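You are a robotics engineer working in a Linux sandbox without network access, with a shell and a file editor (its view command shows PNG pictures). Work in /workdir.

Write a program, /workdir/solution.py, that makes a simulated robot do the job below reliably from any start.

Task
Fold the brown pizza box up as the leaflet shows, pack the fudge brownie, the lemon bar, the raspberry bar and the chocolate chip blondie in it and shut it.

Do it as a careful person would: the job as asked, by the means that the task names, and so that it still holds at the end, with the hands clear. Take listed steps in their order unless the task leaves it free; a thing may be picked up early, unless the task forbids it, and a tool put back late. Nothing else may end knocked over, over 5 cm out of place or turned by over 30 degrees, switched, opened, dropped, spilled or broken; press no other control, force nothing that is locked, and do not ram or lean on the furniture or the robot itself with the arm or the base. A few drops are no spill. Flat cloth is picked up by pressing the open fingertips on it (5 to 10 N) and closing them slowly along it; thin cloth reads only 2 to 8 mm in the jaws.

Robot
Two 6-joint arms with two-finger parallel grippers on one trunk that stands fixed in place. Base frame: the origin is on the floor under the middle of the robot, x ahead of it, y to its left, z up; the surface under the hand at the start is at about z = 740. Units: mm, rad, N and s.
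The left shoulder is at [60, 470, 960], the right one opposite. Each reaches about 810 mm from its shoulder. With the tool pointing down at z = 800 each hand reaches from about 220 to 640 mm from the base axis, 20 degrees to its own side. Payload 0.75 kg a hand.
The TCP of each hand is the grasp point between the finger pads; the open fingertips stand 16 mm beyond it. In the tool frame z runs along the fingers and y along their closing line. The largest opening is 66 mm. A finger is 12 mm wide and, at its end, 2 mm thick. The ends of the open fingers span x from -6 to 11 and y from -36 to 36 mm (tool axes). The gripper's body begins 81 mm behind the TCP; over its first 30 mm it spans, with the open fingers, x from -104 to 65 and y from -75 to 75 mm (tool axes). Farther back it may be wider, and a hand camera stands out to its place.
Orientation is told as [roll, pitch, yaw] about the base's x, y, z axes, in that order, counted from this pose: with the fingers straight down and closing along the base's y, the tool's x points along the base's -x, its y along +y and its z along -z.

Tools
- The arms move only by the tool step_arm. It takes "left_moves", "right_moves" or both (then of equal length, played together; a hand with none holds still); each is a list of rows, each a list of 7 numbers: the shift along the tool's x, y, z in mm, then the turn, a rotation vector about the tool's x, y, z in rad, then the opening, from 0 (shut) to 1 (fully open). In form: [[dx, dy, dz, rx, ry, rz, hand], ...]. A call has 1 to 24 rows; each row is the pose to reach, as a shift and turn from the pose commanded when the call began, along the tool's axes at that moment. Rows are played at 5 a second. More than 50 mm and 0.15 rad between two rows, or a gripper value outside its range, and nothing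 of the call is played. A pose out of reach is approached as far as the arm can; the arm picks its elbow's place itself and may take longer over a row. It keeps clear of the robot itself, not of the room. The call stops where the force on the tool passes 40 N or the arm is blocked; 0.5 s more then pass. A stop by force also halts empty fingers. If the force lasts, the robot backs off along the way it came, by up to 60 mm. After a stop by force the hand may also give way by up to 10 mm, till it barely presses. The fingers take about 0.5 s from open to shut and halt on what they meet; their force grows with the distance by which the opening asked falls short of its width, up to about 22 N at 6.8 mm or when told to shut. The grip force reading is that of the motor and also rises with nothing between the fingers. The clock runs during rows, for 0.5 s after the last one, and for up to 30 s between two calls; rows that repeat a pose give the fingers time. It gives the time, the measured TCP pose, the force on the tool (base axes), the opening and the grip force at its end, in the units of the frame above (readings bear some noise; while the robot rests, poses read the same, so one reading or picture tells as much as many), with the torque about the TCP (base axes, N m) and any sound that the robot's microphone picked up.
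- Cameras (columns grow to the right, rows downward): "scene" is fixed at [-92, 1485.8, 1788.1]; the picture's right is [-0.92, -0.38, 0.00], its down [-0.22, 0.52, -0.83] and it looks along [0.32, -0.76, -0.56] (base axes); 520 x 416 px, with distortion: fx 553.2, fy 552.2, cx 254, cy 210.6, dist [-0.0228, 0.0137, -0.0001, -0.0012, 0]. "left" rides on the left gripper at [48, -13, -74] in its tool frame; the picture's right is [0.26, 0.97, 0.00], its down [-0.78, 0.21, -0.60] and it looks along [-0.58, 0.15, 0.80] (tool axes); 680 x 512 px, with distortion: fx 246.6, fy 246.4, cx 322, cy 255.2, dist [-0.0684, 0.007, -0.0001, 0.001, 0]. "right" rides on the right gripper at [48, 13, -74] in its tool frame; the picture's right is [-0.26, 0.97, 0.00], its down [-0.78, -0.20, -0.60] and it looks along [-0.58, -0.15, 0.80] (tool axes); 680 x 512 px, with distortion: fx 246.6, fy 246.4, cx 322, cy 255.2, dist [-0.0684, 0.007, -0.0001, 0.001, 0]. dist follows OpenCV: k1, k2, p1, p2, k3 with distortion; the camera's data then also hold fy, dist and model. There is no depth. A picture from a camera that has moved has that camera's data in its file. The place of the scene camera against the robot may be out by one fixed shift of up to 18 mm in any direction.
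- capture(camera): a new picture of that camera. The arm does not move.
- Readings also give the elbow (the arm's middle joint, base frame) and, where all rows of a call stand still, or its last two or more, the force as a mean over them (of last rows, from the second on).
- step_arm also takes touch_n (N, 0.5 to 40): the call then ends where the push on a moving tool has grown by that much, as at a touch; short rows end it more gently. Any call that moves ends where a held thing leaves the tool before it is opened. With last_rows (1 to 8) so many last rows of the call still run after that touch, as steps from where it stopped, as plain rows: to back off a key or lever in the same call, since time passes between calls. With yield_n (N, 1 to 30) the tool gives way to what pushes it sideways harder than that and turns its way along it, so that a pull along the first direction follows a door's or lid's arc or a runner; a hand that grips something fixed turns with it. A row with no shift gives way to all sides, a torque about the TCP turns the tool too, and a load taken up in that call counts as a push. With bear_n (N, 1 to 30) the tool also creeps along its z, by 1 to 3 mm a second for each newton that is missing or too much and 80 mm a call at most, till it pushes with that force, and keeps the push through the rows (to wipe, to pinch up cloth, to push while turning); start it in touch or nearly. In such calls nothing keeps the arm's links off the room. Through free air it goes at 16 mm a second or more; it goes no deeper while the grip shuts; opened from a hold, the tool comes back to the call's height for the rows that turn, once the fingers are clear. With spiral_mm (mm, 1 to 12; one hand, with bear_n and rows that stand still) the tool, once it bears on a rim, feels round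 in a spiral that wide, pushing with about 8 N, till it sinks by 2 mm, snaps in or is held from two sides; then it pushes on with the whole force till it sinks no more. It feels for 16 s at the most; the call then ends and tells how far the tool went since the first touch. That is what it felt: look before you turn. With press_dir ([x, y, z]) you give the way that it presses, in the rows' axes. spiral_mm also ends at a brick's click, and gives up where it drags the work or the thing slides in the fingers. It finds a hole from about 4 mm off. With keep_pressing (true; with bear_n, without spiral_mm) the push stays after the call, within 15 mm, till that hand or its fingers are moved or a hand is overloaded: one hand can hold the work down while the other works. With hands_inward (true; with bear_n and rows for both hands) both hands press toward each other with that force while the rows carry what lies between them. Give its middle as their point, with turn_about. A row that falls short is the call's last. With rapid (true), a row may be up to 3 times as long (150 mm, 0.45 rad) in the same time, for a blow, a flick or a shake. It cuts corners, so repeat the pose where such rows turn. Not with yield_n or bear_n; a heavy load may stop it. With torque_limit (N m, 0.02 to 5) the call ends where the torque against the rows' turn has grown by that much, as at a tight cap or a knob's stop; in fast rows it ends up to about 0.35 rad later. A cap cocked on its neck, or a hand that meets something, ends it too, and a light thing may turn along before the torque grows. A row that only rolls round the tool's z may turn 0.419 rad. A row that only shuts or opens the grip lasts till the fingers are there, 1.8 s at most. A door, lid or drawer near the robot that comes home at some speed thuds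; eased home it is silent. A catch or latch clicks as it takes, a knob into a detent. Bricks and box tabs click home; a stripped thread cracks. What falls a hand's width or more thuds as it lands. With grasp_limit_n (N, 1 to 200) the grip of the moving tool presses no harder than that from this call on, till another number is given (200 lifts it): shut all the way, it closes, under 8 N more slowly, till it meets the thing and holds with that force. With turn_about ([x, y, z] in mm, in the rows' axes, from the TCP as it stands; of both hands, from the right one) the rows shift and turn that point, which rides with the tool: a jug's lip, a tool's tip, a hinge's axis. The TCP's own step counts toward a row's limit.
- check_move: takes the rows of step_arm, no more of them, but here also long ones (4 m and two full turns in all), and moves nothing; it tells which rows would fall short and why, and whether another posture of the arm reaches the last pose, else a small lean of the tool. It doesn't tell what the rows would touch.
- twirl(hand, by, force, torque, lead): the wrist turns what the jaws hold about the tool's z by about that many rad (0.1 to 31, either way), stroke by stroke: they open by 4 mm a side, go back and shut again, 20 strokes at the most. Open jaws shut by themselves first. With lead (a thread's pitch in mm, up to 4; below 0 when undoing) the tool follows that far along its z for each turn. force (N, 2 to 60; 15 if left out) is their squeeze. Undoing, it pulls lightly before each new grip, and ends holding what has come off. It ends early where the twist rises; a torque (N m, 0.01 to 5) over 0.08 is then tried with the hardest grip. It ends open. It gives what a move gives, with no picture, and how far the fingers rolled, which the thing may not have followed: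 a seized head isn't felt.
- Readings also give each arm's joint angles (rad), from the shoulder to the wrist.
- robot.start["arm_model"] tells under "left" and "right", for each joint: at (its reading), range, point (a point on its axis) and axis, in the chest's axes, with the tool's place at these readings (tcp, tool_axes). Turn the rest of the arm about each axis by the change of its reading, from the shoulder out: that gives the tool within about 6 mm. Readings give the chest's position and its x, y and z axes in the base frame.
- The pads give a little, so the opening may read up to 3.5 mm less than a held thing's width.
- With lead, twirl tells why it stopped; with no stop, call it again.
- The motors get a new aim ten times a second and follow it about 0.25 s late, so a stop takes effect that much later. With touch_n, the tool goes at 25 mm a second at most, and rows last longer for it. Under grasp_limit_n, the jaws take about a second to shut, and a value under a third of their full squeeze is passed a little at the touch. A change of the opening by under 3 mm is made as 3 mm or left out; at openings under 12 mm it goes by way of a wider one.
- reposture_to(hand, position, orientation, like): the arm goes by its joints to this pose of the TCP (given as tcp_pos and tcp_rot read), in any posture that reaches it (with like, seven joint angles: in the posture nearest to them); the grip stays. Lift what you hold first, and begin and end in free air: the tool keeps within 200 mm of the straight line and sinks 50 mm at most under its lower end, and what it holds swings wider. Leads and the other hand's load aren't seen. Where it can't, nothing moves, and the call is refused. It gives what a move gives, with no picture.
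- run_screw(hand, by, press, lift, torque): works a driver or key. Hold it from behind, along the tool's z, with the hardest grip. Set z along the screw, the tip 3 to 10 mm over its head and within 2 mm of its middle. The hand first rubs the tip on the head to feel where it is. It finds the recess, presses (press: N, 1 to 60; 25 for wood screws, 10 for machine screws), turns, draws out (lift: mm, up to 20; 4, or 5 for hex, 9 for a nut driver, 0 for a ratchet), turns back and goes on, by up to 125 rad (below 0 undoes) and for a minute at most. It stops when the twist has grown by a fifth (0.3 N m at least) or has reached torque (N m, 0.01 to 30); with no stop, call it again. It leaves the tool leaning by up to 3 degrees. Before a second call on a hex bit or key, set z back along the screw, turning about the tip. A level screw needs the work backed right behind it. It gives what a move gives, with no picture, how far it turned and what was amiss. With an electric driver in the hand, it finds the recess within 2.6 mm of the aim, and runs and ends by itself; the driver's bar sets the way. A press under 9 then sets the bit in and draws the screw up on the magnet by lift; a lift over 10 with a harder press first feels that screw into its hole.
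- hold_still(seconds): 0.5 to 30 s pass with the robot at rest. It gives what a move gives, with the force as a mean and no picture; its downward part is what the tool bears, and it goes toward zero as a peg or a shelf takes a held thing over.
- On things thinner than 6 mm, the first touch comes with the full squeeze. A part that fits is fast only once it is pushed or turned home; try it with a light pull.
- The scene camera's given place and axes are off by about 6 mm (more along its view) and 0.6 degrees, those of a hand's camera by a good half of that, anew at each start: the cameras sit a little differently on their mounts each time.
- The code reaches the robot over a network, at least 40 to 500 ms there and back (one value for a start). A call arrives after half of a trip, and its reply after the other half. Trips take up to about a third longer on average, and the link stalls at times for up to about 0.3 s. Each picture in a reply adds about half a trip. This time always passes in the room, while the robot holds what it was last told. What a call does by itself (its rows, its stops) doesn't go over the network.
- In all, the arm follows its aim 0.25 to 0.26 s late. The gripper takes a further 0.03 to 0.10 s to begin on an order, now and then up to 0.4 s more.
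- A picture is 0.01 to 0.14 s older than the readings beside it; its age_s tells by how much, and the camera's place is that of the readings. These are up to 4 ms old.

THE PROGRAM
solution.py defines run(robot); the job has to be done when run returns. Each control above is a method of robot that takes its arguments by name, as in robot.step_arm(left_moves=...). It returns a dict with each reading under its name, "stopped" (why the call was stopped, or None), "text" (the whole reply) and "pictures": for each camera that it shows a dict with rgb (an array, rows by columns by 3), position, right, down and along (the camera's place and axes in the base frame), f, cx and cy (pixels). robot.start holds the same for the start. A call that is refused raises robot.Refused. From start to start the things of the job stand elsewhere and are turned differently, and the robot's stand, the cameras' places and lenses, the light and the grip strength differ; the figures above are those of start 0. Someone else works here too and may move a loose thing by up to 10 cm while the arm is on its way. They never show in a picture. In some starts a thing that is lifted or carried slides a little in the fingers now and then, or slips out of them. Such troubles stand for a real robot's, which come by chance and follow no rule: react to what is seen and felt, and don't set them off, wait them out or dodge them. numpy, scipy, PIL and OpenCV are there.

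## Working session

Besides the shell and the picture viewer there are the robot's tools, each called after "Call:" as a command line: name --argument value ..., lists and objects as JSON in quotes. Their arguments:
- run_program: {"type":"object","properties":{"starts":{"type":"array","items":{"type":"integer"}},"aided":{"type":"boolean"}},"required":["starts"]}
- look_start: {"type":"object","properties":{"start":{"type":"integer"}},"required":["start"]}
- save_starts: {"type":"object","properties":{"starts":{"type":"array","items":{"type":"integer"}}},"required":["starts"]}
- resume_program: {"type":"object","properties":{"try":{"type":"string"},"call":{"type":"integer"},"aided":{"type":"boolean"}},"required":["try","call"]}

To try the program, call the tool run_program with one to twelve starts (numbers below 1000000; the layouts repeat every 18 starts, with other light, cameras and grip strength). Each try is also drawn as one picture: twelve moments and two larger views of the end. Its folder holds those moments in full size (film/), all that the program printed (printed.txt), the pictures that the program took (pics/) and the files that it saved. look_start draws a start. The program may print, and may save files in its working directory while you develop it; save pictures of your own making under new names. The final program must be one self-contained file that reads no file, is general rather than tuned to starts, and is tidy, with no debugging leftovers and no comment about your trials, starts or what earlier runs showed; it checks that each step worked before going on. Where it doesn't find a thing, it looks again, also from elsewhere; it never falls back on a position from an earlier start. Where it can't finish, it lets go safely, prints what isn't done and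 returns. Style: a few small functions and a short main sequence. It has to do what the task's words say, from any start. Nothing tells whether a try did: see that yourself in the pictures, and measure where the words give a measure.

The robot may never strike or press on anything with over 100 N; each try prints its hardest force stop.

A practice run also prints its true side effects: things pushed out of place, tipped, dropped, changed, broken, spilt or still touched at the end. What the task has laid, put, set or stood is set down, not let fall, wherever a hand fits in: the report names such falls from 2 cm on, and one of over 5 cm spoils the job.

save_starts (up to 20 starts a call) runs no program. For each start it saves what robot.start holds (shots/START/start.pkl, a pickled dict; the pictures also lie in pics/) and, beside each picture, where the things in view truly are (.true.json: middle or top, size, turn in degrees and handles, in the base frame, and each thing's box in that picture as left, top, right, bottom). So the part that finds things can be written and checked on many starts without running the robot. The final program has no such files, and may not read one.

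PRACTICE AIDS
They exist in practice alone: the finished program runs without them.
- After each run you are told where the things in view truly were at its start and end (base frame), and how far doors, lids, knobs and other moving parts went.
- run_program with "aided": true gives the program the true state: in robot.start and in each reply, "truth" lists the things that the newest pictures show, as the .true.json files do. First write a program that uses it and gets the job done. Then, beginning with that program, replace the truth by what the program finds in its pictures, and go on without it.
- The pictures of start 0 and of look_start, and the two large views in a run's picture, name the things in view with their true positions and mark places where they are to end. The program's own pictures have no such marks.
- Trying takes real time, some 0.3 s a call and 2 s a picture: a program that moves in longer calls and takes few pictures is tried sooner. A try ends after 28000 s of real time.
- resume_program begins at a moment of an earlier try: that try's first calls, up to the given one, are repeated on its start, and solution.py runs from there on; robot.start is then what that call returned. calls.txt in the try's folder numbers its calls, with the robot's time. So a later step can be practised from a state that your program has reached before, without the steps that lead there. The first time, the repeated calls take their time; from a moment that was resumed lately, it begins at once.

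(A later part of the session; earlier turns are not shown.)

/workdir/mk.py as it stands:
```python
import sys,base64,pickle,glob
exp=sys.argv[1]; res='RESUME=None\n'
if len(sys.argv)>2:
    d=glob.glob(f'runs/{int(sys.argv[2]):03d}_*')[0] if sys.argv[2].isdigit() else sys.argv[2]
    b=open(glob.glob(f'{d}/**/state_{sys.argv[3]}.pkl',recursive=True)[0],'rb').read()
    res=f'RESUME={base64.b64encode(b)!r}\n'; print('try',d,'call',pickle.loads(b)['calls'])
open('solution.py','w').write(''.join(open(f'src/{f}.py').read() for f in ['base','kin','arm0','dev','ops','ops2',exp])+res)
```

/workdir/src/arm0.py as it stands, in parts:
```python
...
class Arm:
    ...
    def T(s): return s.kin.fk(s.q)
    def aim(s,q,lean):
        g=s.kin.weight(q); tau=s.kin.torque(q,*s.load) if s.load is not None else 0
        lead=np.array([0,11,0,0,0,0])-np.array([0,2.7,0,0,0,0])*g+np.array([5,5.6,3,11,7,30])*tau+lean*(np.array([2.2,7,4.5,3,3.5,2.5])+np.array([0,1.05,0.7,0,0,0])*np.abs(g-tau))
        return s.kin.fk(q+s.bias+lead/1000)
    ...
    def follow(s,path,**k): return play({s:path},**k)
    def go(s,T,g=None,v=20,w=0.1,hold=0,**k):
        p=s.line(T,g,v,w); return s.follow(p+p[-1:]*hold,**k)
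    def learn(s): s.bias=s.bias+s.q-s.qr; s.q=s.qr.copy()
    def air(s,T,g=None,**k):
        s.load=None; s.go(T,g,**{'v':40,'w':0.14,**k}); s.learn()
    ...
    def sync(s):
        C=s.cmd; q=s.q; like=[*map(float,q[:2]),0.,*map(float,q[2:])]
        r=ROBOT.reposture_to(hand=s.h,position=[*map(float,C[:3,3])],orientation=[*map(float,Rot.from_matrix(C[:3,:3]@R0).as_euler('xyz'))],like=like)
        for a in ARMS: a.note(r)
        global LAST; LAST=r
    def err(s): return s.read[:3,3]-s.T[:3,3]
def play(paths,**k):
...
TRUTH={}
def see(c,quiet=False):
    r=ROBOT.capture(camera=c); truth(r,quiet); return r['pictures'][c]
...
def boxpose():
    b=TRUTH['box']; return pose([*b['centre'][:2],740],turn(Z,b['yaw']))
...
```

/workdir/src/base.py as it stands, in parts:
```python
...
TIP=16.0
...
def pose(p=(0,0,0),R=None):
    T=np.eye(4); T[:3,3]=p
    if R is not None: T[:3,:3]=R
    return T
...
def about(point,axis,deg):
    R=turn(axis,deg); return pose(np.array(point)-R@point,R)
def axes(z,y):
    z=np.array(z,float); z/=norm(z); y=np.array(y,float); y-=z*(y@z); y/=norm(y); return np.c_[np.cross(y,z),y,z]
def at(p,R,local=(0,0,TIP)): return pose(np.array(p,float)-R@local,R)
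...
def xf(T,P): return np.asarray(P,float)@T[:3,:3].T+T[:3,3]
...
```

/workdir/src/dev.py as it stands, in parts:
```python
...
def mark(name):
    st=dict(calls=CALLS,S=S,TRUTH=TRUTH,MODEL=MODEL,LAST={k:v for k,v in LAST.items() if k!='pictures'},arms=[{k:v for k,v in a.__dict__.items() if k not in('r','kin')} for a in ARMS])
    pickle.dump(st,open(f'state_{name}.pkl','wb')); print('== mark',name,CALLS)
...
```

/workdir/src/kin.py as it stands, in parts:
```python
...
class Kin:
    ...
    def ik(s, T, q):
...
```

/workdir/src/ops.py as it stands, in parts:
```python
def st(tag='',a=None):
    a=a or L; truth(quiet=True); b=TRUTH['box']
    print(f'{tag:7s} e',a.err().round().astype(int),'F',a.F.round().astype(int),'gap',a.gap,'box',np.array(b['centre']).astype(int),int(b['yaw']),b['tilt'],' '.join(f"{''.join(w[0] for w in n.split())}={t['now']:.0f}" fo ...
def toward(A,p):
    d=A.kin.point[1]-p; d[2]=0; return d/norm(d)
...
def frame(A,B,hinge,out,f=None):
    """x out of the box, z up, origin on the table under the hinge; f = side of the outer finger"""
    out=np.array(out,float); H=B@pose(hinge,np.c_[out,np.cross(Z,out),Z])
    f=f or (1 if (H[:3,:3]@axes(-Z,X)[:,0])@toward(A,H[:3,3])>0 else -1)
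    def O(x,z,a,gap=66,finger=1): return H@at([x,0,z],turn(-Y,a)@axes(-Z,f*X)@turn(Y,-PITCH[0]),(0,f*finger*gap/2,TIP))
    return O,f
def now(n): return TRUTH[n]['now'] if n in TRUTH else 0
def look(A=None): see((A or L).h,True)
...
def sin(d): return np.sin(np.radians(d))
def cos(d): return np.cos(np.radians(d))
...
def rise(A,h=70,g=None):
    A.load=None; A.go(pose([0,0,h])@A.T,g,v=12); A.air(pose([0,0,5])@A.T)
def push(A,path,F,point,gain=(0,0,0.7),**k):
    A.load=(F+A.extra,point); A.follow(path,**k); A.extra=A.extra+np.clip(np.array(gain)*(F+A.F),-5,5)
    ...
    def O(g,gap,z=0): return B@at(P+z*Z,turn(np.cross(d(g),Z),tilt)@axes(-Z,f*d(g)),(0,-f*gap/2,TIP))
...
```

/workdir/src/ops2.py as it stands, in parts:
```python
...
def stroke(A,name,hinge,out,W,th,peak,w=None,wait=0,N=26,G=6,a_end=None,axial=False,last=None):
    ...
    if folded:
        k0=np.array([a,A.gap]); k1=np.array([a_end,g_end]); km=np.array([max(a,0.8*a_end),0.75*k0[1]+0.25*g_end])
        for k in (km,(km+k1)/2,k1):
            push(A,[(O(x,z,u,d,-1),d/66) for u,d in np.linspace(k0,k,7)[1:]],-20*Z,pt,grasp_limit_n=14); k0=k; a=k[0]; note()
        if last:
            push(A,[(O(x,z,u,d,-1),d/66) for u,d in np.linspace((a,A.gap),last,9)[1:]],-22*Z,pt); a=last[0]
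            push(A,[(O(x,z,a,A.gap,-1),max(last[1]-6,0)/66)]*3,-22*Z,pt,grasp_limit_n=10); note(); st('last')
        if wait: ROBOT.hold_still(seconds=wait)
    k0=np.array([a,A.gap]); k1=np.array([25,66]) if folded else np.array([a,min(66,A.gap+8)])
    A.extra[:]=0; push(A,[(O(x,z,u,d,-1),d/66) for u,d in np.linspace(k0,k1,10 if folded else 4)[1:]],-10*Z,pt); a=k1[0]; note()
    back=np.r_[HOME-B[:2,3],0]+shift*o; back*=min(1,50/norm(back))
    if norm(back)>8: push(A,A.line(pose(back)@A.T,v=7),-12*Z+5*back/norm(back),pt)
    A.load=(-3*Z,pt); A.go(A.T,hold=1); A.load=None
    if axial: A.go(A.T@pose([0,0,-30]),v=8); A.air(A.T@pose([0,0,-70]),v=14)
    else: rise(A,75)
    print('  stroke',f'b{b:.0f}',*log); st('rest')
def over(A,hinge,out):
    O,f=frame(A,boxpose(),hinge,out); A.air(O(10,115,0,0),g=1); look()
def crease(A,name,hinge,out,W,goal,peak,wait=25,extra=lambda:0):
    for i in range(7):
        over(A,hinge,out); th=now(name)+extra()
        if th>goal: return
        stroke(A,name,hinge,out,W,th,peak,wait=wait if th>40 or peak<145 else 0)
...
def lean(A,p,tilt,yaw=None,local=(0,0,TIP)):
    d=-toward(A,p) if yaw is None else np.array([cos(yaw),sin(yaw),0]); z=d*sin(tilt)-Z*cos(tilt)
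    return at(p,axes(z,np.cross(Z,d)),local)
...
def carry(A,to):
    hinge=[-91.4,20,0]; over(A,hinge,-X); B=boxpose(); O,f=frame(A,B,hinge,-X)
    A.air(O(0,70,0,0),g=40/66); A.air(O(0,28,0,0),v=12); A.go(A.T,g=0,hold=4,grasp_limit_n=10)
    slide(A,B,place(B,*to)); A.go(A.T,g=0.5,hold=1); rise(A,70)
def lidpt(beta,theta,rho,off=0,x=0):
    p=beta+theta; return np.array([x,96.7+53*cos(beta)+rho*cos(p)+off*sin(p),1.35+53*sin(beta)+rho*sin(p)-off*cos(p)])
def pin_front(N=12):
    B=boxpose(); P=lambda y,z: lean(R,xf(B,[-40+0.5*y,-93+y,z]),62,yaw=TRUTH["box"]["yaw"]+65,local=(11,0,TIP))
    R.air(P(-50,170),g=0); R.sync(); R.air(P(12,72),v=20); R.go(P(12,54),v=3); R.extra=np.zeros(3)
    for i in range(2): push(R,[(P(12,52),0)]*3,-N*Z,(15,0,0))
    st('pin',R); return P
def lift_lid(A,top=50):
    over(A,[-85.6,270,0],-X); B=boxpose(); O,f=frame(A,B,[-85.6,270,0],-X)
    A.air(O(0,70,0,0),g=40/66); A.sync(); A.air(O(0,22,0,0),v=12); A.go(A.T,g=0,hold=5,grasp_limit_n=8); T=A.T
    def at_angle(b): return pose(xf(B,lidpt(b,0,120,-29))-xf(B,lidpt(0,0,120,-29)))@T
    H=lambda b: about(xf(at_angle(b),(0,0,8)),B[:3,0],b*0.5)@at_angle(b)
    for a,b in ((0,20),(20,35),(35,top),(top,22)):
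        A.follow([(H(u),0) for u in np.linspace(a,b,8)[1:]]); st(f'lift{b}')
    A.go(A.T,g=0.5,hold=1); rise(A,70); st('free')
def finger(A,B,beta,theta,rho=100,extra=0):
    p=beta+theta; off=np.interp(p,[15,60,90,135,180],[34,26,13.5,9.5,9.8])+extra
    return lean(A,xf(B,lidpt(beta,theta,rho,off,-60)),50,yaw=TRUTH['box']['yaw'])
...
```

Call:
resume_program --try "runs/068_start0" --call 974 --aided true

```text
start 0: the program crashed; ended at 2046 s after 1 calls; force stops 0; side effects: shoe basket was pushed out of place; picture: runs/069_start0/film.png
truly, at the start (base frame, mm): brown pizza box middle [458.0, 199.0, 741.0], turned 17.0 degrees; fudge brownie middle [595.0, -283.0, 754.0], turned 74.0 degrees; brown pizza box inside top [457.0, 201.0, 743.0], turned 17.0 degrees; lemon bar middle [619.0, -213.0, 754.0], turned 72.0 degrees; raspberry bar middle [491.0, -247.0, 754.0], turned 70.0 degrees; chocolate chip blondie middle [515.0, -177.0, 754.0], turned 68.0 degrees; brown pizza box left front ear middle [380.0, 48.0, 741.0], turned to -0.0 degrees (shut 90.0, open 0.0); brown pizza box left side middle [345.0, 165.0, 741.0], turned to 0.0 degrees (shut 90.0, open 0.0); brown pizza box front wall middle [493.0, 81.0, 741.0], turned to -0.0 degrees (shut 90.0, open 0.0); brown pizza box left back ear middle [309.0, 282.0, 741.0], turned to 0.0 degrees (shut 90.0, open 0.0); brown pizza box wall top middle [502.0, 52.0, 741.0], turned to -0.0 degrees (shut 90.0, open 0.0); brown pizza box inner wall middle [510.0, 24.0, 741.0], turned to -0.0 degrees (shut 90.0, open 0.0); air vent middle [360.0, -395.0, 751.0], turned -90.0 degrees; bottle collar middle [450.0, -395.0, 752.0], turned -90.0 degrees; small baking sheet middle [555.0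, -230.0, 746.0], turned 71.0 degrees; brown pizza box back wall middle [422.0, 317.0, 741.0], turned to -0.0 degrees (shut 90.0, open 0.0)
truly, at the end (base frame, mm): brown pizza box middle [488.0, 149.0, 742.0], turned -6.0 degrees; fudge brownie middle [595.0, -283.0, 754.0], turned 74.0 degrees; brown pizza box inside top [489.0, 150.0, 743.0], turned -6.0 degrees; lemon bar middle [619.0, -213.0, 754.0], turned 72.0 degrees; brown pizza box lid flap middle [523.0, 477.0, 763.0], turned to 95.9 degrees (shut 90.0, open 0.0); brown pizza box lid middle [514.0, 388.0, 741.0], turned to 0.0 degrees (shut 90.0, open 0.0); brown pizza box left lid wing middle [429.0, 401.0, 762.0], turned to 91.8 degrees (shut 90.0, open 0.0); brown pizza box right lid wing middle [601.0, 383.0, 762.0], turned to 90.1 degrees (shut 90.0, open 0.0); brown pizza box back wall middle [502.0, 271.0, 742.0], turned to -0.0 degrees (shut 90.0, open 0.0); brown pizza box left back ear middle [436.0, 259.0, 768.0], turned to 68.6 degrees (shut 90.0, open 0.0); shoe basket middle [510.0, 727.0, 762.0], turned -97.0 degrees; brown pizza box wall top middle [479.0, 56.0, 794.0], turned to 92.9 degrees (shut 90.0, open 0.0); brown pizza box right back ear middle [561.0, 239.0, 768.0], turned to 81.2 degrees (shut 90.0, open 0.0); baby shoe middle [315.0, 638.0, 761.0], turned -87.0 degrees; brown pizza box front wall middle [478.0, 52.0, 768.0], turned to 89.5 degrees (shut 90.0, open 0.0); brown pizza box inner wall middle [479.0, 59.0, 768.0], turned to 86.3 degrees (shut 90.0, open 0.0)
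truly, parts that move: brown pizza box left front ear turns from 90 (shut) to 0 (open) degrees: -0 at the start, -0 to 89.6 on the way, 89.6 at the end; brown pizza box left side turns from 90 (shut) to 0 (open) degrees: 0 at the start, 0 to 90.7 on the way, 90.7 at the end; brown pizza box front wall turns from 90 (shut) to 0 (open) degrees: -0 at the start, -0 to 89.6 on the way, 89.5 at the end; brown pizza box left back ear turns from 90 (shut) to 0 (open) degrees: 0 at the start, 0 to 68.7 on the way, 68.6 at the end; brown pizza box wall top turns from 90 (shut) to 0 (open) degrees: -0 at the start, -0 to 95 on the way, 92.9 at the end; brown pizza box inner wall turns from 90 (shut) to 0 (open) degrees: -0 at the start, -0 to 86.3 on the way, 86.3 at the end; brown pizza box back wall turns from 90 (shut) to 0 (open) degrees: -0 at the start, -3.7 to 0.2 on the way, -0 at the end; brown pizza box right side turns from 90 (shut) to 0 (open) degrees: 90.8 at the start, 90.7 to 90.8 on the way, 90.7 at the end
Traceback (most recent call last):
  File "solution.py", line 158, in run
    main()
    ~~~~^^
  File "solution.py", line 417, in main
    look(); pin_front(); lift_lid(L); mark('l1')
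            ~~~~~~~~~^^
  File "solution.py", line 398, in pin_front
    R.air(P(-50,170),g=0); R.sync(); R.air(P(12,72),v=20); R.go(P(12,54),v=3); R.extra=np.zeros(3)
    ~~~~~^^^^^^^^^^^^^^^^
  File "solution.py", line 96, in air
    s.load=None; s.go(T,g,**{'v':40,'w':0.14,**k}); s.learn()
                 ~~~~^^^^^^^^^^^^^^^^^^^^^^^^^^^^^
  File "solution.py", line 93, in go
    p=s.line(T,g,v,w); return s.follow(p+p[-1:]*hold,**k)
                              ~~~~~~~~^^^^^^^^^^^^^^^^^^^
  File "solution.py", line 91, in follow
    def follow(s,path,**k): return play({s:path},**k)
                                   ~~~~^^^^^^^^^^^^^^
  File "solution.py", line 107, in play
    A={a:a.aims(p) for a,p in paths.items()}; n=max(map(len,A.values()))
         ~~~~~~^^^
  File "solution.py", line 83, in aims
    if e>0.5: raise RuntimeError(f'{s.h} unreachable {T[:3,3]} {e} {q}')
              ^^^^^^^^^^^^^^^^^^^^^^^^^^^^^^^^^^^^^^^^^^^^^^^^^^^^^^^^^^
RuntimeError: right unreachable [374.1 -12.  943.3] 1.9617058904555995 [ 1.   0.3  2.  -3.1  0.2  3.1]
```

```bash
cd /workdir; python - <<'E'
s=open('src/ops2.py').read()
s=s.replace("""B=boxpose(); P=lambda y,z: lean(R,xf(B,[-40+0.5*y,-93+y,z]),62,yaw=TRUTH["box"]["yaw"]+65,local=(11,0,TIP))
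    R.air(P(-50,170),g=0); R.sync();""","""B=boxpose(); d=-toward(R,xf(B,[-40,-93,0])); yaw=np.degrees(np.arctan2(d[1],d[0]))+22; P=lambda y,z: lean(R,xf(B,[-40,-93+y,z]),62,yaw=yaw,local=(11,0,TIP))
    travel(R,P(-30,150)); R.air(P(-10,100),g=0);""")
s+='''def travel(A,T):
    sols=[A.kin.ik(T,q) for q in [A.q]+[[np.arctan2(*(-toward(A,T[:3,3]))[1::-1]),0.5,1,a,b,-a] for a in(-1.2,0,1.2) for b in(-0.6,0.8)]]
    q=min((q for q,e in sols if e<0.5),key=lambda q:np.abs(q[3])+np.abs(q[5])+0.1*np.abs(q-A.q).sum())
    A.load=None; A.lean=np.sign(q-A.q); A.q=q; A.cmd=A.aim(q,A.lean); A.sync(); print('travel',q.round(2).tolist(),A.err()); A.learn()
'''
open('src/ops2.py','w').write(s)
E
python mk.py e9 68 w3
```

```text
try runs/068_start0 call 974
```

Call:
resume_program --try "runs/068_start0" --call 974 --aided true

```text
start 0: the program crashed; ended at 2080 s after 20 calls; force stops 0; side effects: shoe basket was pushed out of place; bake box roll is still touched; picture: runs/070_start0/film.png
truly, at the start (base frame, mm): brown pizza box middle [458.0, 199.0, 741.0], turned 17.0 degrees; fudge brownie middle [595.0, -283.0, 754.0], turned 74.0 degrees; brown pizza box inside top [457.0, 201.0, 743.0], turned 17.0 degrees; lemon bar middle [619.0, -213.0, 754.0], turned 72.0 degrees; raspberry bar middle [491.0, -247.0, 754.0], turned 70.0 degrees; chocolate chip blondie middle [515.0, -177.0, 754.0], turned 68.0 degrees; brown pizza box left front ear middle [380.0, 48.0, 741.0], turned to -0.0 degrees (shut 90.0, open 0.0); brown pizza box left side middle [345.0, 165.0, 741.0], turned to 0.0 degrees (shut 90.0, open 0.0); brown pizza box front wall middle [493.0, 81.0, 741.0], turned to -0.0 degrees (shut 90.0, open 0.0); brown pizza box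 left back ear middle [309.0, 282.0, 741.0], turned to 0.0 degrees (shut 90.0, open 0.0); brown pizza box wall top middle [502.0, 52.0, 741.0], turned to -0.0 degrees (shut 90.0, open 0.0); brown pizza box inner wall middle [510.0, 24.0, 741.0], turned to -0.0 degrees (shut 90.0, open 0.0); air vent middle [360.0, -395.0, 751.0], turned -90.0 degrees; bottle collar middle [450.0, -395.0, 752.0], turned -90.0 degrees; small baking sheet middle [555.0, -230.0, 746.0], turned 71.0 degrees; brown pizza box back wall middle [422.0, 317.0, 741.0], turned to -0.0 degrees (shut 90.0, open 0.0)
truly, at the end (base frame, mm): brown pizza box middle [490.0, 151.0, 744.0], turned -6.0 degrees; fudge brownie middle [595.0, -283.0, 754.0], turned 74.0 degrees; brown pizza box inside top [490.0, 153.0, 745.0], turned -6.0 degrees; lemon bar middle [619.0, -213.0, 754.0], turned 72.0 degrees; raspberry bar middle [491.0, -247.0, 754.0], turned 70.0 degrees; chocolate chip blondie middle [515.0, -177.0, 754.0], turned 68.0 degrees; brown pizza box wall top middle [480.0, 57.0, 794.0], turned to 93.0 degrees (shut 90.0, open 0.0); brown pizza box inner wall middle [480.0, 61.0, 768.0], turned to 86.3 degrees (shut 90.0, open 0.0); brown pizza box front wall middle [480.0, 54.0, 768.0], turned to 89.5 degrees (shut 90.0, open 0.0); brown pizza box left side middle [399.0, 160.0, 770.0], turned to 89.6 degrees (shut 90.0, open 0.0); brown pizza box left lid wing middle [428.0, 398.0, 782.0], turned to 89.7 degrees (shut 90.0, open 0.0); brown pizza box right side middle [580.0, 141.0, 770.0], turned to 90.7 degrees (shut 90.0, open 0.0); brown pizza box lid flap middle [524.0, 472.0, 799.0], turned to 95.9 degrees (shut 90.0, open 0.0); brown pizza box lid middle [515.0, 389.0, 760.0],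 turned to 13.4 degrees (shut 90.0, open 0.0); brown pizza box left back ear middle [437.0, 260.0, 773.0], turned to 69.6 degrees (shut 90.0, open 0.0); brown pizza box right back ear middle [562.0, 241.0, 772.0], turned to 81.2 degrees (shut 90.0, open 0.0)
truly, parts that move: brown pizza box left front ear turns from 90 (shut) to 0 (open) degrees: -0 at the start, -0 to -0 on the way, -0 at the end; brown pizza box left side turns from 90 (shut) to 0 (open) degrees: 0 at the start, 0 to 90.7 on the way, 89.6 at the end; brown pizza box front wall turns from 90 (shut) to 0 (open) degrees: -0 at the start, -0 to 90.5 on the way, 89.5 at the end; brown pizza box left back ear turns from 90 (shut) to 0 (open) degrees: 0 at the start, 0 to 69.6 on the way, 69.6 at the end; brown pizza box wall top turns from 90 (shut) to 0 (open) degrees: -0 at the start, -0 to 93 on the way, 93 at the end; brown pizza box inner wall turns from 90 (shut) to 0 (open) degrees: -0 at the start, -0 to 86.3 on the way, 86.3 at the end; brown pizza box back wall turns from 90 (shut) to 0 (open) degrees: -0 at the start, -3.9 to 7.7 on the way, -3.9 at the end; brown pizza box lid flap turns from 90 (shut) to 0 (open) degrees: 95.9 at the start, 95.9 to 95.9 on the way, 95.9 at the end
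travel [0.77, 0.59, 1.6, -1.47, -0.5, 1.16] [2.  0.2 7.2]
pin     e [1 3 4] F [-2 -3 14] gap 0.0 box [489 149 741] -6 0 lfe=90 ls=91 fw=90 lbe=69 wt=93 iw=86 rs=91 llw=92 rbe=81 rfe=90 rlw=90 lf=96
lift20  e [-2  2 -5] F [-1  2 -4] gap 2.5 box [489 150 744] -6 1 lfe=90 ls=90 fw=90 lbe=69 wt=93 iw=86 bw=7 rs=91 llw=90 rbe=81 rfe=90 rlw=90 l=13 lf=96
lift35  e [-2  3 -4] F [ 0  1 -4] gap 2.5 box [490 151 747] -6 3 lfe=90 ls=90 fw=90 lbe=69 wt=93 iw=86 bw=8 rs=91 llw=90 rbe=81 rfe=90 rlw=90 l=29 lf=96
lift50  e [ 0  3 -3] F [-3  4 -2] gap 2.5 box [491 152 750] -6 5 lfe=90 ls=90 fw=90 lbe=70 wt=93 iw=86 bw=8 rs=91 llw=90 rbe=81 rfe=90 rlw=90 l=46 lf=96
lift22  e [-1 -1 -1] F [1 0 1] gap 2.6 box [490 151 745] -6 2 lfe=90 ls=90 fw=89 lbe=70 wt=93 iw=86 rs=91 llw=90 rbe=81 rfe=90 rlw=90 l=25 lf=96
free    e [0 0 0] F [ 0  0 -1] gap 33.5 box [490 151 744] -6 1 lfe=90 ls=90 fw=90 lbe=70 wt=93 iw=86 rs=91 llw=90 rbe=81 rfe=90 rlw=90 l=13 lf=96
== mark l1 994
Traceback (most recent call last):
  File "solution.py", line 158, in run
    main()
    ~~~~^^
  File "solution.py", line 423, in main
    T=finger(L,B,b,0,extra=4); L.air(pose([-70,0,120])@T,g=0,grasp_limit_n=200); L.sync(); L.air(pose([-70,0,0])@T,v=20); L.air(T,v=10); st('under')
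                               ~~~~~^^^^^^^^^^^^^^^^^^^^^^^^^^^^^^^^^^^^^^^^^^^
  File "solution.py", line 96, in air
    s.load=None; s.go(T,g,**{'v':40,'w':0.14,**k}); s.learn()
                 ~~~~^^^^^^^^^^^^^^^^^^^^^^^^^^^^^
  File "solution.py", line 93, in go
    p=s.line(T,g,v,w); return s.follow(p+p[-1:]*hold,**k)
                              ~~~~~~~~^^^^^^^^^^^^^^^^^^^
  File "solution.py", line 91, in follow
    def follow(s,path,**k): return play({s:path},**k)
                                   ~~~~^^^^^^^^^^^^^^
  File "solution.py", line 107, in play
    A={a:a.aims(p) for a,p in paths.items()}; n=max(map(len,A.values()))
         ~~~~~~^^^
  File "solution.py", line 83, in aims
    if e>0.5: raise RuntimeError(f'{s.h} unreachable {T[:3,3]} {e} {q}')
              ^^^^^^^^^^^^^^^^^^^^^^^^^^^^^^^^^^^^^^^^^^^^^^^^^^^^^^^^^^
RuntimeError: left unreachable [386. 406. 851.] 5.688422317436495 [ 0.2 -0.   2.6  2.8  0.1 -3.1]
```

```bash
cd /workdir
python - <<'E'
s=open('src/ops2.py').read()
i=s.index('def pin_front'); j=s.index('def travel')
s=s[:i]+'''def pin(point,N=15,turn_by=-24,tilt=64):
    B=boxpose(); p=xf(B,point); d=-toward(R,p); yaw=np.degrees(np.arctan2(d[1],d[0]))+turn_by; d=np.array([cos(yaw),sin(yaw),0])
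    P=lambda s,z: lean(R,p+s*d+z*Z,tilt,yaw=yaw,local=(11,0,TIP))
    travel(R,P(-20,90)); R.air(P(0,45),g=0); R.air(P(16,14),v=20); R.go(P(16,-2),v=3); R.extra=np.zeros(3)
    for i in range(2): push(R,[(P(16,-4),0)]*3,-N*Z,(15,0,0))
    st('pin',R); return P
def unpin(P):
    R.load=None; R.go(P(16,14),v=5); R.air(P(-20,60)); R.air(P(-110,140))
def sweep_ear(A,sx,sy,start,peak=155,wait=25):
    B=boxpose(); c=np.array([sx*91.4,sy*93.3,0]); Rt=lean(A,xf(B,c),5)[:3,:3]
    P=lambda a,z: at(xf(B,c+42*(sy*Y*cos(a)-sx*X*sin(a))+z*Z),Rt,(2,0,TIP))
    A.air(P(start-30,100),g=0,grasp_limit_n=200); A.sync(); A.air(P(start-30,32),v=15)
    A.follow([(P(a,32),0) for a in np.arange(start-30,peak-13,6)]+[(P(peak-14,32),0)]*2); st('in'); ROBOT.hold_still(seconds=wait)
    A.follow([(P(a,32),0) for a in np.arange(peak-14,60,-10)]); rise(A,70); st('free')
def lift_lid(A,top=92,rho=90):
    h=[-85.6,149.7+rho,0]; over(A,h,-X); B=boxpose(); O,f=frame(A,B,h,-X); th=now('lid')
    A.air(O(0,70,0,0),g=40/66); A.sync(); A.air(O(0,22,0,0),v=12); A.go(A.T,g=0,hold=5,grasp_limit_n=8); T=A.T
    def at_angle(b): return pose(xf(B,lidpt(b,0,rho,-29))-xf(B,lidpt(0,0,rho,-29)))@T
    H=lambda b: about(xf(at_angle(b),(0,0,8)),B[:3,0],b*0.62)@at_angle(b)
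    for a,b in ((0,20),(20,45),(45,70),(70,top),(top,60)):
        A.follow([(H(u),0) for u in np.linspace(a,b,10)[1:]]); st(f'lift{b}')
        if b==top: see('scene',True); ROBOT.hold_still(seconds=25)
    A.go(A.T,g=0.4,hold=1); A.air(A.T@pose([0,0,-70]),v=15); st('free')
def pusher(A,B,beta,theta,rho,z=0):
    p=beta+theta; q=lidpt(beta,theta,rho,2)
    if p<112: e=lidpt(beta,theta,183,1.4); q=np.array([0,max(e[1]+2+22*0.31,q[1] if p>90 else 0),e[2]-22])
    return at(xf(B,q+z*Z),B[:3,:3]@axes(-Z,Y),(0,0,TIP))
def sweep(A,B,keys,**k):
    for k0,k1 in zip(keys,keys[1:]):
        n=int(np.abs(np.subtract(k1,k0)[:2]).max()/3)+3
        A.follow([(pusher(A,B,*u),0) for u in np.linspace(k0,k1,n)[1:]],**k); st(str(k1[:2]))
'''+s[j:]
open('src/ops2.py','w').write(s)
E
cat > src/e9.py <<'E'
def main():
    carry(L,(430,165,-3)); look(); P=pin([-91.4,-30,53])
    sweep_ear(L,1,1,81); sweep_ear(L,-1,1,69); mark('be')
    lift_lid(L); mark('l1'); see('scene',True)
    B=boxpose(); b,t=now('back wall'),now('lid'); T=pusher(L,B,b,t,160)
    L.air(pose([0,0,300+740-L.T[2,3]])@L.T); travel(L,pose([0,25,90])@T); L.air(pose([0,25,0])@T,g=0,v=15,grasp_limit_n=200); st('behind')
    sweep(L,B,[(b,t,160),(80,t+5,160),(90,25,160),(90,45,160)]); unpin(P); mark('l2')
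    sweep(L,B,[(90,45,160),(90,65,160),(90,74,160),(90,80,160),(90,86,160),(90,92,160)]); see('scene',True); mark('l3')
    rise(L,100); st('free'); see('scene',True)
E
python mk.py e9 68 w3
```

```text
try runs/068_start0 call 974
```

Call:
resume_program --try "runs/068_start0" --call 974 --aided true

```text
start 0: the program ran to its end; ended at 2241 s after 66 calls; force stops 0; side effects: shoe basket was pushed out of place; bake box lid is still touched; picture: runs/071_start0/film.png
truly, at the start (base frame, mm): brown pizza box middle [458.0, 199.0, 741.0], turned 17.0 degrees; fudge brownie middle [595.0, -283.0, 754.0], turned 74.0 degrees; brown pizza box inside top [457.0, 201.0, 743.0], turned 17.0 degrees; lemon bar middle [619.0, -213.0, 754.0], turned 72.0 degrees; raspberry bar middle [491.0, -247.0, 754.0], turned 70.0 degrees; chocolate chip blondie middle [515.0, -177.0, 754.0], turned 68.0 degrees; brown pizza box left front ear middle [380.0, 48.0, 741.0], turned to -0.0 degrees (shut 90.0, open 0.0); brown pizza box left side middle [345.0, 165.0, 741.0], turned to 0.0 degrees (shut 90.0, open 0.0); brown pizza box front wall middle [493.0, 81.0, 741.0], turned to -0.0 degrees (shut 90.0, open 0.0); brown pizza box left back ear middle [309.0, 282.0, 741.0], turned to 0.0 degrees (shut 90.0, open 0.0); brown pizza box wall top middle [502.0, 52.0, 741.0], turned to -0.0 degrees (shut 90.0, open 0.0); brown pizza box inner wall middle [510.0, 24.0, 741.0], turned to -0.0 degrees (shut 90.0, open 0.0); air vent middle [360.0, -395.0, 751.0], turned -90.0 degrees; bottle collar middle [450.0, -395.0, 752.0], turned -90.0 degrees; small baking sheet middle [555.0, -230.0, 746.0], turned 71.0 degrees; brown pizza box back wall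 middle [422.0, 317.0, 741.0], turned to -0.0 degrees (shut 90.0, open 0.0)
truly, at the end (base frame, mm): brown pizza box middle [423.0, 110.0, 742.0], turned -4.0 degrees; fudge brownie middle [595.0, -283.0, 754.0], turned 74.0 degrees; brown pizza box inside top [424.0, 112.0, 743.0], turned -4.0 degrees; lemon bar middle [619.0, -213.0, 754.0], turned 72.0 degrees; raspberry bar middle [491.0, -247.0, 754.0], turned 70.0 degrees; chocolate chip blondie middle [515.0, -177.0, 754.0], turned 68.0 degrees; brown pizza box lid flap middle [420.0, 63.0, 894.0], turned to 95.7 degrees (shut 90.0, open 0.0); brown pizza box lid middle [426.0, 145.0, 853.0], turned to 58.3 degrees (shut 90.0, open 0.0); brown pizza box right lid wing middle [512.0, 122.0, 840.0], turned to 90.1 degrees (shut 90.0, open 0.0); brown pizza box left lid wing middle [338.0, 135.0, 840.0], turned to 89.9 degrees (shut 90.0, open 0.0); brown pizza box wall top middle [416.0, 17.0, 794.0], turned to 92.8 degrees (shut 90.0, open 0.0); brown pizza box inner wall middle [417.0, 21.0, 768.0], turned to 86.4 degrees (shut 90.0, open 0.0); brown pizza box front wall middle [416.0, 14.0, 768.0], turned to 89.5 degrees (shut 90.0, open 0.0); brown pizza box right side middle [514.0, 103.0, 768.0], turned to 90.7 degrees (shut 90.0, open 0.0); brown pizza box left side middle [332.0, 117.0, 768.0], turned to 90.1 degrees (shut 90.0, open 0.0); brown pizza box back wall middle [431.0, 210.0, 768.0], turned to 81.2 degrees (shut 90.0, open 0.0)
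truly, parts that move: brown pizza box left front ear turns from 90 (shut) to 0 (open) degrees: -0 at the start, -0 to -0 on the way, -0 at the end; brown pizza box left side turns from 90 (shut) to 0 (open) degrees: 0 at the start, 0 to 90.7 on the way, 90.1 at the end; brown pizza box front wall turns from 90 (shut) to 0 (open) degrees: -0 at the start, -0 to 89.5 on the way, 89.5 at the end; brown pizza box left back ear turns from 90 (shut) to 0 (open) degrees: 0 at the start, 0 to 166.2 on the way, 99.5 at the end; brown pizza box wall top turns from 90 (shut) to 0 (open) degrees: -0 at the start, -0 to 92.9 on the way, 92.8 at the end; brown pizza box inner wall turns from 90 (shut) to 0 (open) degrees: -0 at the start, -0 to 86.4 on the way, 86.4 at the end; brown pizza box back wall turns from 90 (shut) to 0 (open) degrees: -0 at the start, -0.2 to 90.6 on the way, 81.2 at the end; brown pizza box lid flap turns from 90 (shut) to 0 (open) degrees: 95.9 at the start, 95.7 to 96.1 on the way, 95.7 at the end
lfe=90 ls=91 fw=90 lbe=100 wt=93 iw=86 bw=16 rs=91 llw=90 rbe=95 rfe=90 rlw=90 l=5 lf=96
lift45  e [-1  4 -3] F [-4  5 -1] gap 2.5 box [427 166 741] -4 0 lfe=90 ls=91 fw=90 lbe=100 wt=93 iw=86 bw=40 rs=91 llw=90 rbe=95 rfe=90 rlw=90 l=7 lf=96
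lift70  e [-2  2 -1] F [-3  5  3] gap 2.5 box [427 165 741] -4 0 lfe=90 ls=91 fw=90 lbe=100 wt=93 iw=86 bw=65 rs=91 llw=91 rbe=95 rfe=90 rlw=90 l=9 lf=96
lift92  e [2 6 1] F [-5 16  5] gap 2.5 box [428 164 741] -5 0 lfe=90 ls=90 fw=90 lbe=100 wt=93 iw=86 bw=87 rs=91 llw=92 rbe=95 rfe=90 rlw=90 l=6 lf=96
lift60  e [-1  0  0] F [ 3 -3  1] gap 2.5 box [429 163 744] -5 2 lfe=90 ls=91 fw=90 lbe=100 wt=93 iw=86 bw=57 rs=91 llw=90 rbe=95 rfe=90 rlw=90 l=6 lf=96
free    e [0 0 0] F [-1  2 -1] gap 26.5 box [429 163 743] -5 1 lfe=90 ls=91 fw=90 lbe=100 wt=93 iw=86 bw=33 rs=91 llw=90 rbe=95 rfe=90 rlw=90 l=-1 lf=96
== mark l1 1021
travel [-0.06, 0.18, 1.72, -0.0, 1.24, -0.15] [-0.4 -0.7  2.2]
behind  e [0 0 0] F [2 0 3] gap 0.0 box [429 163 742] -5 1 lfe=90 ls=91 fw=90 lbe=100 wt=93 iw=86 bw=33 rs=91 llw=90 rbe=95 rfe=90 rlw=90 l=-1 lf=96
(80, 3.8) e [ 0  2 -1] F [-3  1 -1] gap 0.0 box [429 163 742] -5 0 lfe=90 ls=90 fw=90 lbe=100 wt=93 iw=86 bw=78 rs=91 llw=90 rbe=95 rfe=90 rlw=90 l=6 lf=96
(90, 25) e [ 0  4 -1] F [-4  4 -1] gap 0.0 box [429 163 742] -5 0 lfe=90 ls=90 fw=90 lbe=100 wt=93 iw=86 bw=91 rs=91 llw=90 rbe=95 rfe=90 rlw=90 l=23 lf=96
(90, 45) e [1 3 1] F [-3  4  1] gap 0.0 box [429 163 741] -5 0 lfe=90 ls=90 fw=90 lbe=100 wt=93 iw=86 bw=91 rs=91 llw=90 rbe=95 rfe=90 rlw=90 l=43 lf=96
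== mark l2 1031
(90, 65) e [1 1 1] F [-4  4  2] gap 0.0 box [423 115 741] -4 0 lfe=90 ls=90 fw=90 lbe=100 wt=93 iw=86 bw=91 rs=91 llw=90 rbe=95 rfe=90 rlw=90 l=54 lf=96
(90, 74) e [1 0 1] F [-4  3  2] gap 0.0 box [423 115 741] -4 0 lfe=90 ls=90 fw=90 lbe=100 wt=93 iw=86 bw=91 rs=91 llw=90 rbe=95 rfe=90 rlw=90 l=66 lf=96
(90, 80) e [ 2 -2  4] F [ 1 -1  3] gap 0.0 box [425 114 741] -4 0 lfe=90 ls=90 fw=90 lbe=100 wt=93 iw=86 bw=91 rs=91 llw=90 rbe=95 rfe=90 rlw=90 l=73 lf=96
(90, 86) e [0 1 1] F [ 1 -1  3] gap 0.0 box [425 114 741] -4 0 lfe=90 ls=90 fw=90 lbe=100 wt=93 iw=86 bw=91 rs=91 llw=90 rbe=95 rfe=90 rlw=90 l=83 lf=96
(90, 92) e [0 1 1] F [ 1 -1  1] gap 0.0 box [425 114 741] -4 0 lfe=90 ls=90 fw=90 lbe=100 wt=93 iw=86 bw=91 rs=91 llw=90 rbe=95 rfe=90 rlw=90 l=92 lf=96
== mark l3 1037
free    e [0 0 0] F [ 0  1 -2] gap 0.0 box [423 110 742] -4 0 lfe=90 ls=90 fw=90 lbe=100 wt=93 iw=86 bw=81 rs=91 llw=90 rbe=95 rfe=90 rlw=90 l=58 lf=96
```

```bash
cd /workdir; head -14 runs/071_start0/printed.txt | cut -c1-170; python - <<'E'
from PIL import Image
import glob
fs=sorted(glob.glob('runs/071_start0/pics/*scene.png'))
W=Image.new('RGB',(450*len(fs),450))
for i,f in enumerate(fs): W.paste(Image.open(f).crop((150,100,380,330)).resize((450,450),Image.LANCZOS),(450*i,0))
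W.save('v/a.png')
E
```

```text
slide   e [-2  0 -2] F [ 3 -3 -2] gap 2.3 box [428 164 742] -4 0 lfe=90 ls=91 fw=90 lbe=69 wt=93 iw=86 rs=91 llw=92 rbe=81 rfe=90 rlw=90 lf=96
travel [1.33, 0.69, 1.47, 1.47, -0.53, -1.17] [2.6 0.2 6.3]
pin     e [3 2 5] F [-2 -8 18] gap 0.0 box [427 165 741] -4 0 lfe=90 ls=91 fw=90 lbe=69 wt=93 iw=86 rs=91 llw=92 rbe=81 rfe=90 rlw=90 lf=96
in      e [0 0 0] F [-5  4  1] gap 0.0 box [428 165 741] -4 0 lfe=90 ls=91 fw=90 lbe=69 wt=93 iw=86 rs=91 llw=92 rbe=155 rfe=90 rlw=90 lf=96
free    e [0 0 0] F [-1  1 -2] gap 0.0 box [428 165 742] -4 0 lfe=90 ls=91 fw=90 lbe=69 wt=93 iw=86 rs=91 llw=92 rbe=95 rfe=90 rlw=90 lf=96
in      e [ 1  1 -2] F [ 3  0 -2] gap 0.0 box [428 165 742] -4 0 lfe=90 ls=91 fw=90 lbe=166 wt=93 iw=86 rs=91 llw=92 rbe=95 rfe=90 rlw=90 lf=96
free    e [0 0 0] F [-1  0 -2] gap 0.0 box [427 165 742] -4 0 lfe=90 ls=91 fw=90 lbe=100 wt=93 iw=86 rs=91 llw=92 rbe=95 rfe=90 rlw=90 lf=96
== mark be 1006
lift20  e [-1  2 -3] F [ 0  0 -5] gap 2.4 box [427 166 742] -4 0 lfe=90 ls=91 fw=90 lbe=100 wt=93 iw=86 bw=16 rs=91 llw=90 rbe=95 rfe=90 rlw=90 l=5 lf=96
lift45  e [-1  4 -3] F [-4  5 -1] gap 2.5 box [427 166 741] -4 0 lfe=90 ls=91 fw=90 lbe=100 wt=93 iw=86 bw=40 rs=91 llw=90 rbe=95 rfe=90 rlw=90 l=7 lf=96
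lift70  e [-2  2 -1] F [-3  5  3] gap 2.5 box [427 165 741] -4 0 lfe=90 ls=91 fw=90 lbe=100 wt=93 iw=86 bw=65 rs=91 llw=91 rbe=95 rfe=90 rlw=90 l=9 lf=96
lift92  e [2 6 1] F [-5 16  5] gap 2.5 box [428 164 741] -5 0 lfe=90 ls=90 fw=90 lbe=100 wt=93 iw=86 bw=87 rs=91 llw=92 rbe=95 rfe=90 rlw=90 l=6 lf=96
lift60  e [-1  0  0] F [ 3 -3  1] gap 2.5 box [429 163 744] -5 2 lfe=90 ls=91 fw=90 lbe=100 wt=93 iw=86 bw=57 rs=91 llw=90 rbe=95 rfe=90 rlw=90 l=6 lf=96
free    e [0 0 0] F [-1  2 -1] gap 26.5 box [429 163 743] -5 1 lfe=90 ls=91 fw=90 lbe=100 wt=93 iw=86 bw=33 rs=91 llw=90 rbe=95 rfe=90 rlw=90 l=-1 lf=96
```

View /workdir/v/a.png

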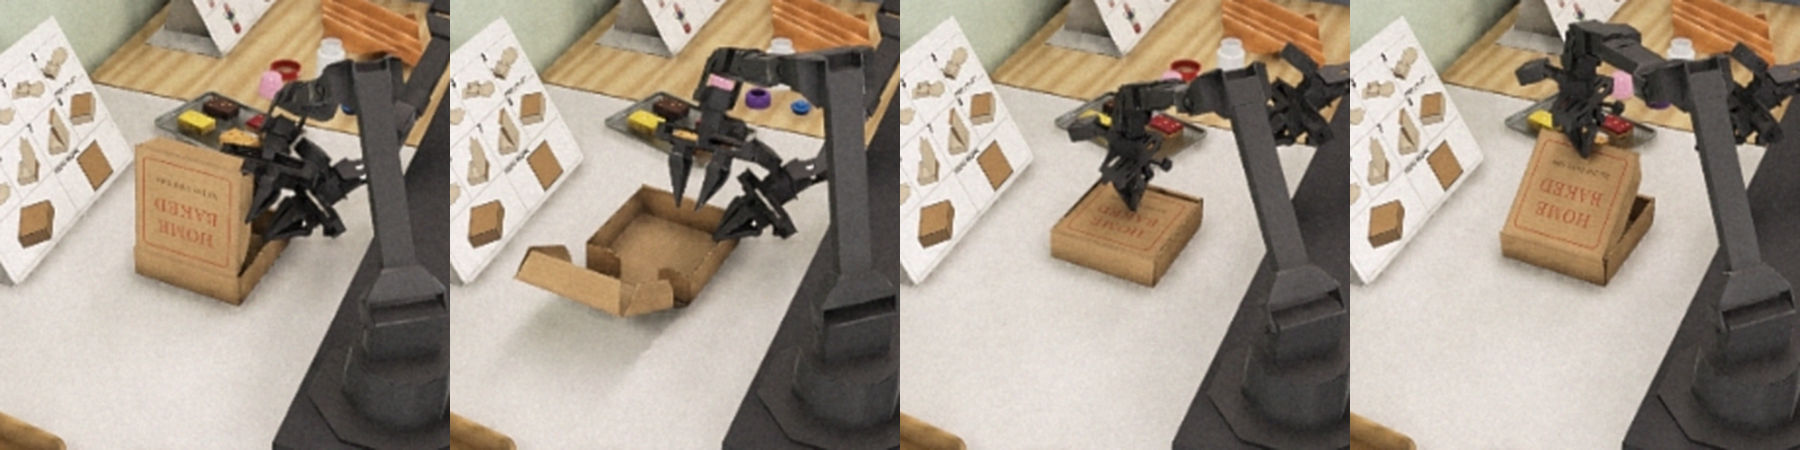

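```bash
cd /workdir
cat >> src/ops2.py <<'E'
def flappt(beta,theta,flap,r,x=0):
    p=beta+theta+flap; return lidpt(beta,theta,182.1,0,x)+[0,r*cos(p)+2.5*sin(p),r*sin(p)-2.5*cos(p)]
def poke(B,p,tilt):
    z=B[:3,:3]@[0,sin(tilt),-cos(tilt)]; return at(xf(B,p),axes(z,POKE[0]*Z),(2,0,TIP))
POKE=[1]
def tuck(r=24):
    look(); B=boxpose(); b,t,f=now('back wall'),now('lid'),now('lid flap')
    back=lambda y,z: at(xf(B,[0,y,z]),B[:3,:3]@axes(-Z,Y),(0,0,TIP))
    L.air(back(190,max(L.T[2,3]-756,250))); L.air(back(150,120)); L.air(back(135,34),v=20)
    travel(R,poke(B,flappt(b,t,f,r)+[0,-10,40],50)); R.air(poke(B,flappt(b,t,f,r)+[0,0,6],50),v=10); st('near',R)
    keys=[(b,t,f,50,135),(b,t+8,f+3,50,125),(86,62,f+8,56,110),(90,66,78,62,104),(90,70,100,62,102),(90,75,100,62,102),(90,80,99,62,102)]
    for k0,k1 in zip(keys,keys[1:]):
        ks=np.linspace(k0,k1,7)[1:]
        play({R:[(poke(B,flappt(*k[:3],r),k[3]),0) for k in ks],L:[(back(k[4],34),0) for k in ks]}); st(str(k1[:3]),R)
    see('scene',True); mark('t1')
    R.go(poke(B,[0,-108,66],62),v=5); st('let',R); R.air(poke(B,[0,-108,112],62),v=15); R.air(poke(B,[0,-72,108],62),v=15)
    for z in (80,66,57,53): R.go(poke(B,[0,-72,z],62),v=4); st(f'z{z}',R)
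    ROBOT.hold_still(seconds=10); R.air(poke(B,[0,-90,120],62),v=8); st('up',R); L.air(back(130,34),v=8); rise(L,120); st('free')
    ROBOT.hold_still(seconds=30); see('scene',True); st('later')
E
cat > src/e9.py <<'E'
def main():
    global HOME
    HOME=np.array([440.,160])
    crease(L,'lid flap',[0,331.8,0],Y,45.8,45,112,wait=0)
    carry(L,(420,170,-3)); look(); P=pin([-91.4,-30,53])
    sweep_ear(L,1,1,81,wait=10); sweep_ear(L,-1,1,69,peak=148,wait=10)
    lift_lid(L); mark('l1')
    B=boxpose(); b,t=now('back wall'),now('lid'); T=pusher(L,B,b,t,160)
    L.air(pose([0,0,300+740-L.T[2,3]])@L.T); travel(L,pose([0,45,120])@T); L.air(pose([0,45,0])@T,g=0,v=15,grasp_limit_n=200); st('behind')
    sweep(L,B,[(b,t,160),(60,t+4,160),(80,t+5,160),(90,10,160)]); unpin(P)
    travel(R,poke(B,[0,-130,90],58)); R.air(poke(B,[0,-101,32],58),v=10)
    sweep(L,B,[(90,10,160),(90,45,160),(90,72,150)]); ROBOT.hold_still(seconds=10)
    sweep(L,B,[(90,72,150),(85,45,150)]); rise(L,70); R.air(poke(B,[0,-170,100],58),v=15); st('free'); mark('l2')
    tuck()
E
python - <<'E'
s=open('/workdir/src/ops2.py').read()
s=s.replace("def lift_lid(A,top=92,rho=90)","def lift_lid(A,top=72,rho=90)").replace("((0,20),(20,45),(45,70),(70,top),(top,60))","((0,30),(30,top),(top,42))").replace("        if b==top: see('scene',True); ROBOT.hold_still(seconds=25)\n","        if b==top: ROBOT.hold_still(seconds=10)\n").replace("B[:3,0],b*0.62","B[:3,0],b*0.5")
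s=s.replace("k1=np.array([25,66]) if folded else np.array([a,min(66,A.gap+8)])","k1=np.array([25 if folded else min(a,36),66])")
open('/workdir/src/ops2.py','w').write(s)
E
python mk.py e9 68 w2
```

```text
try runs/068_start0 call 906
```

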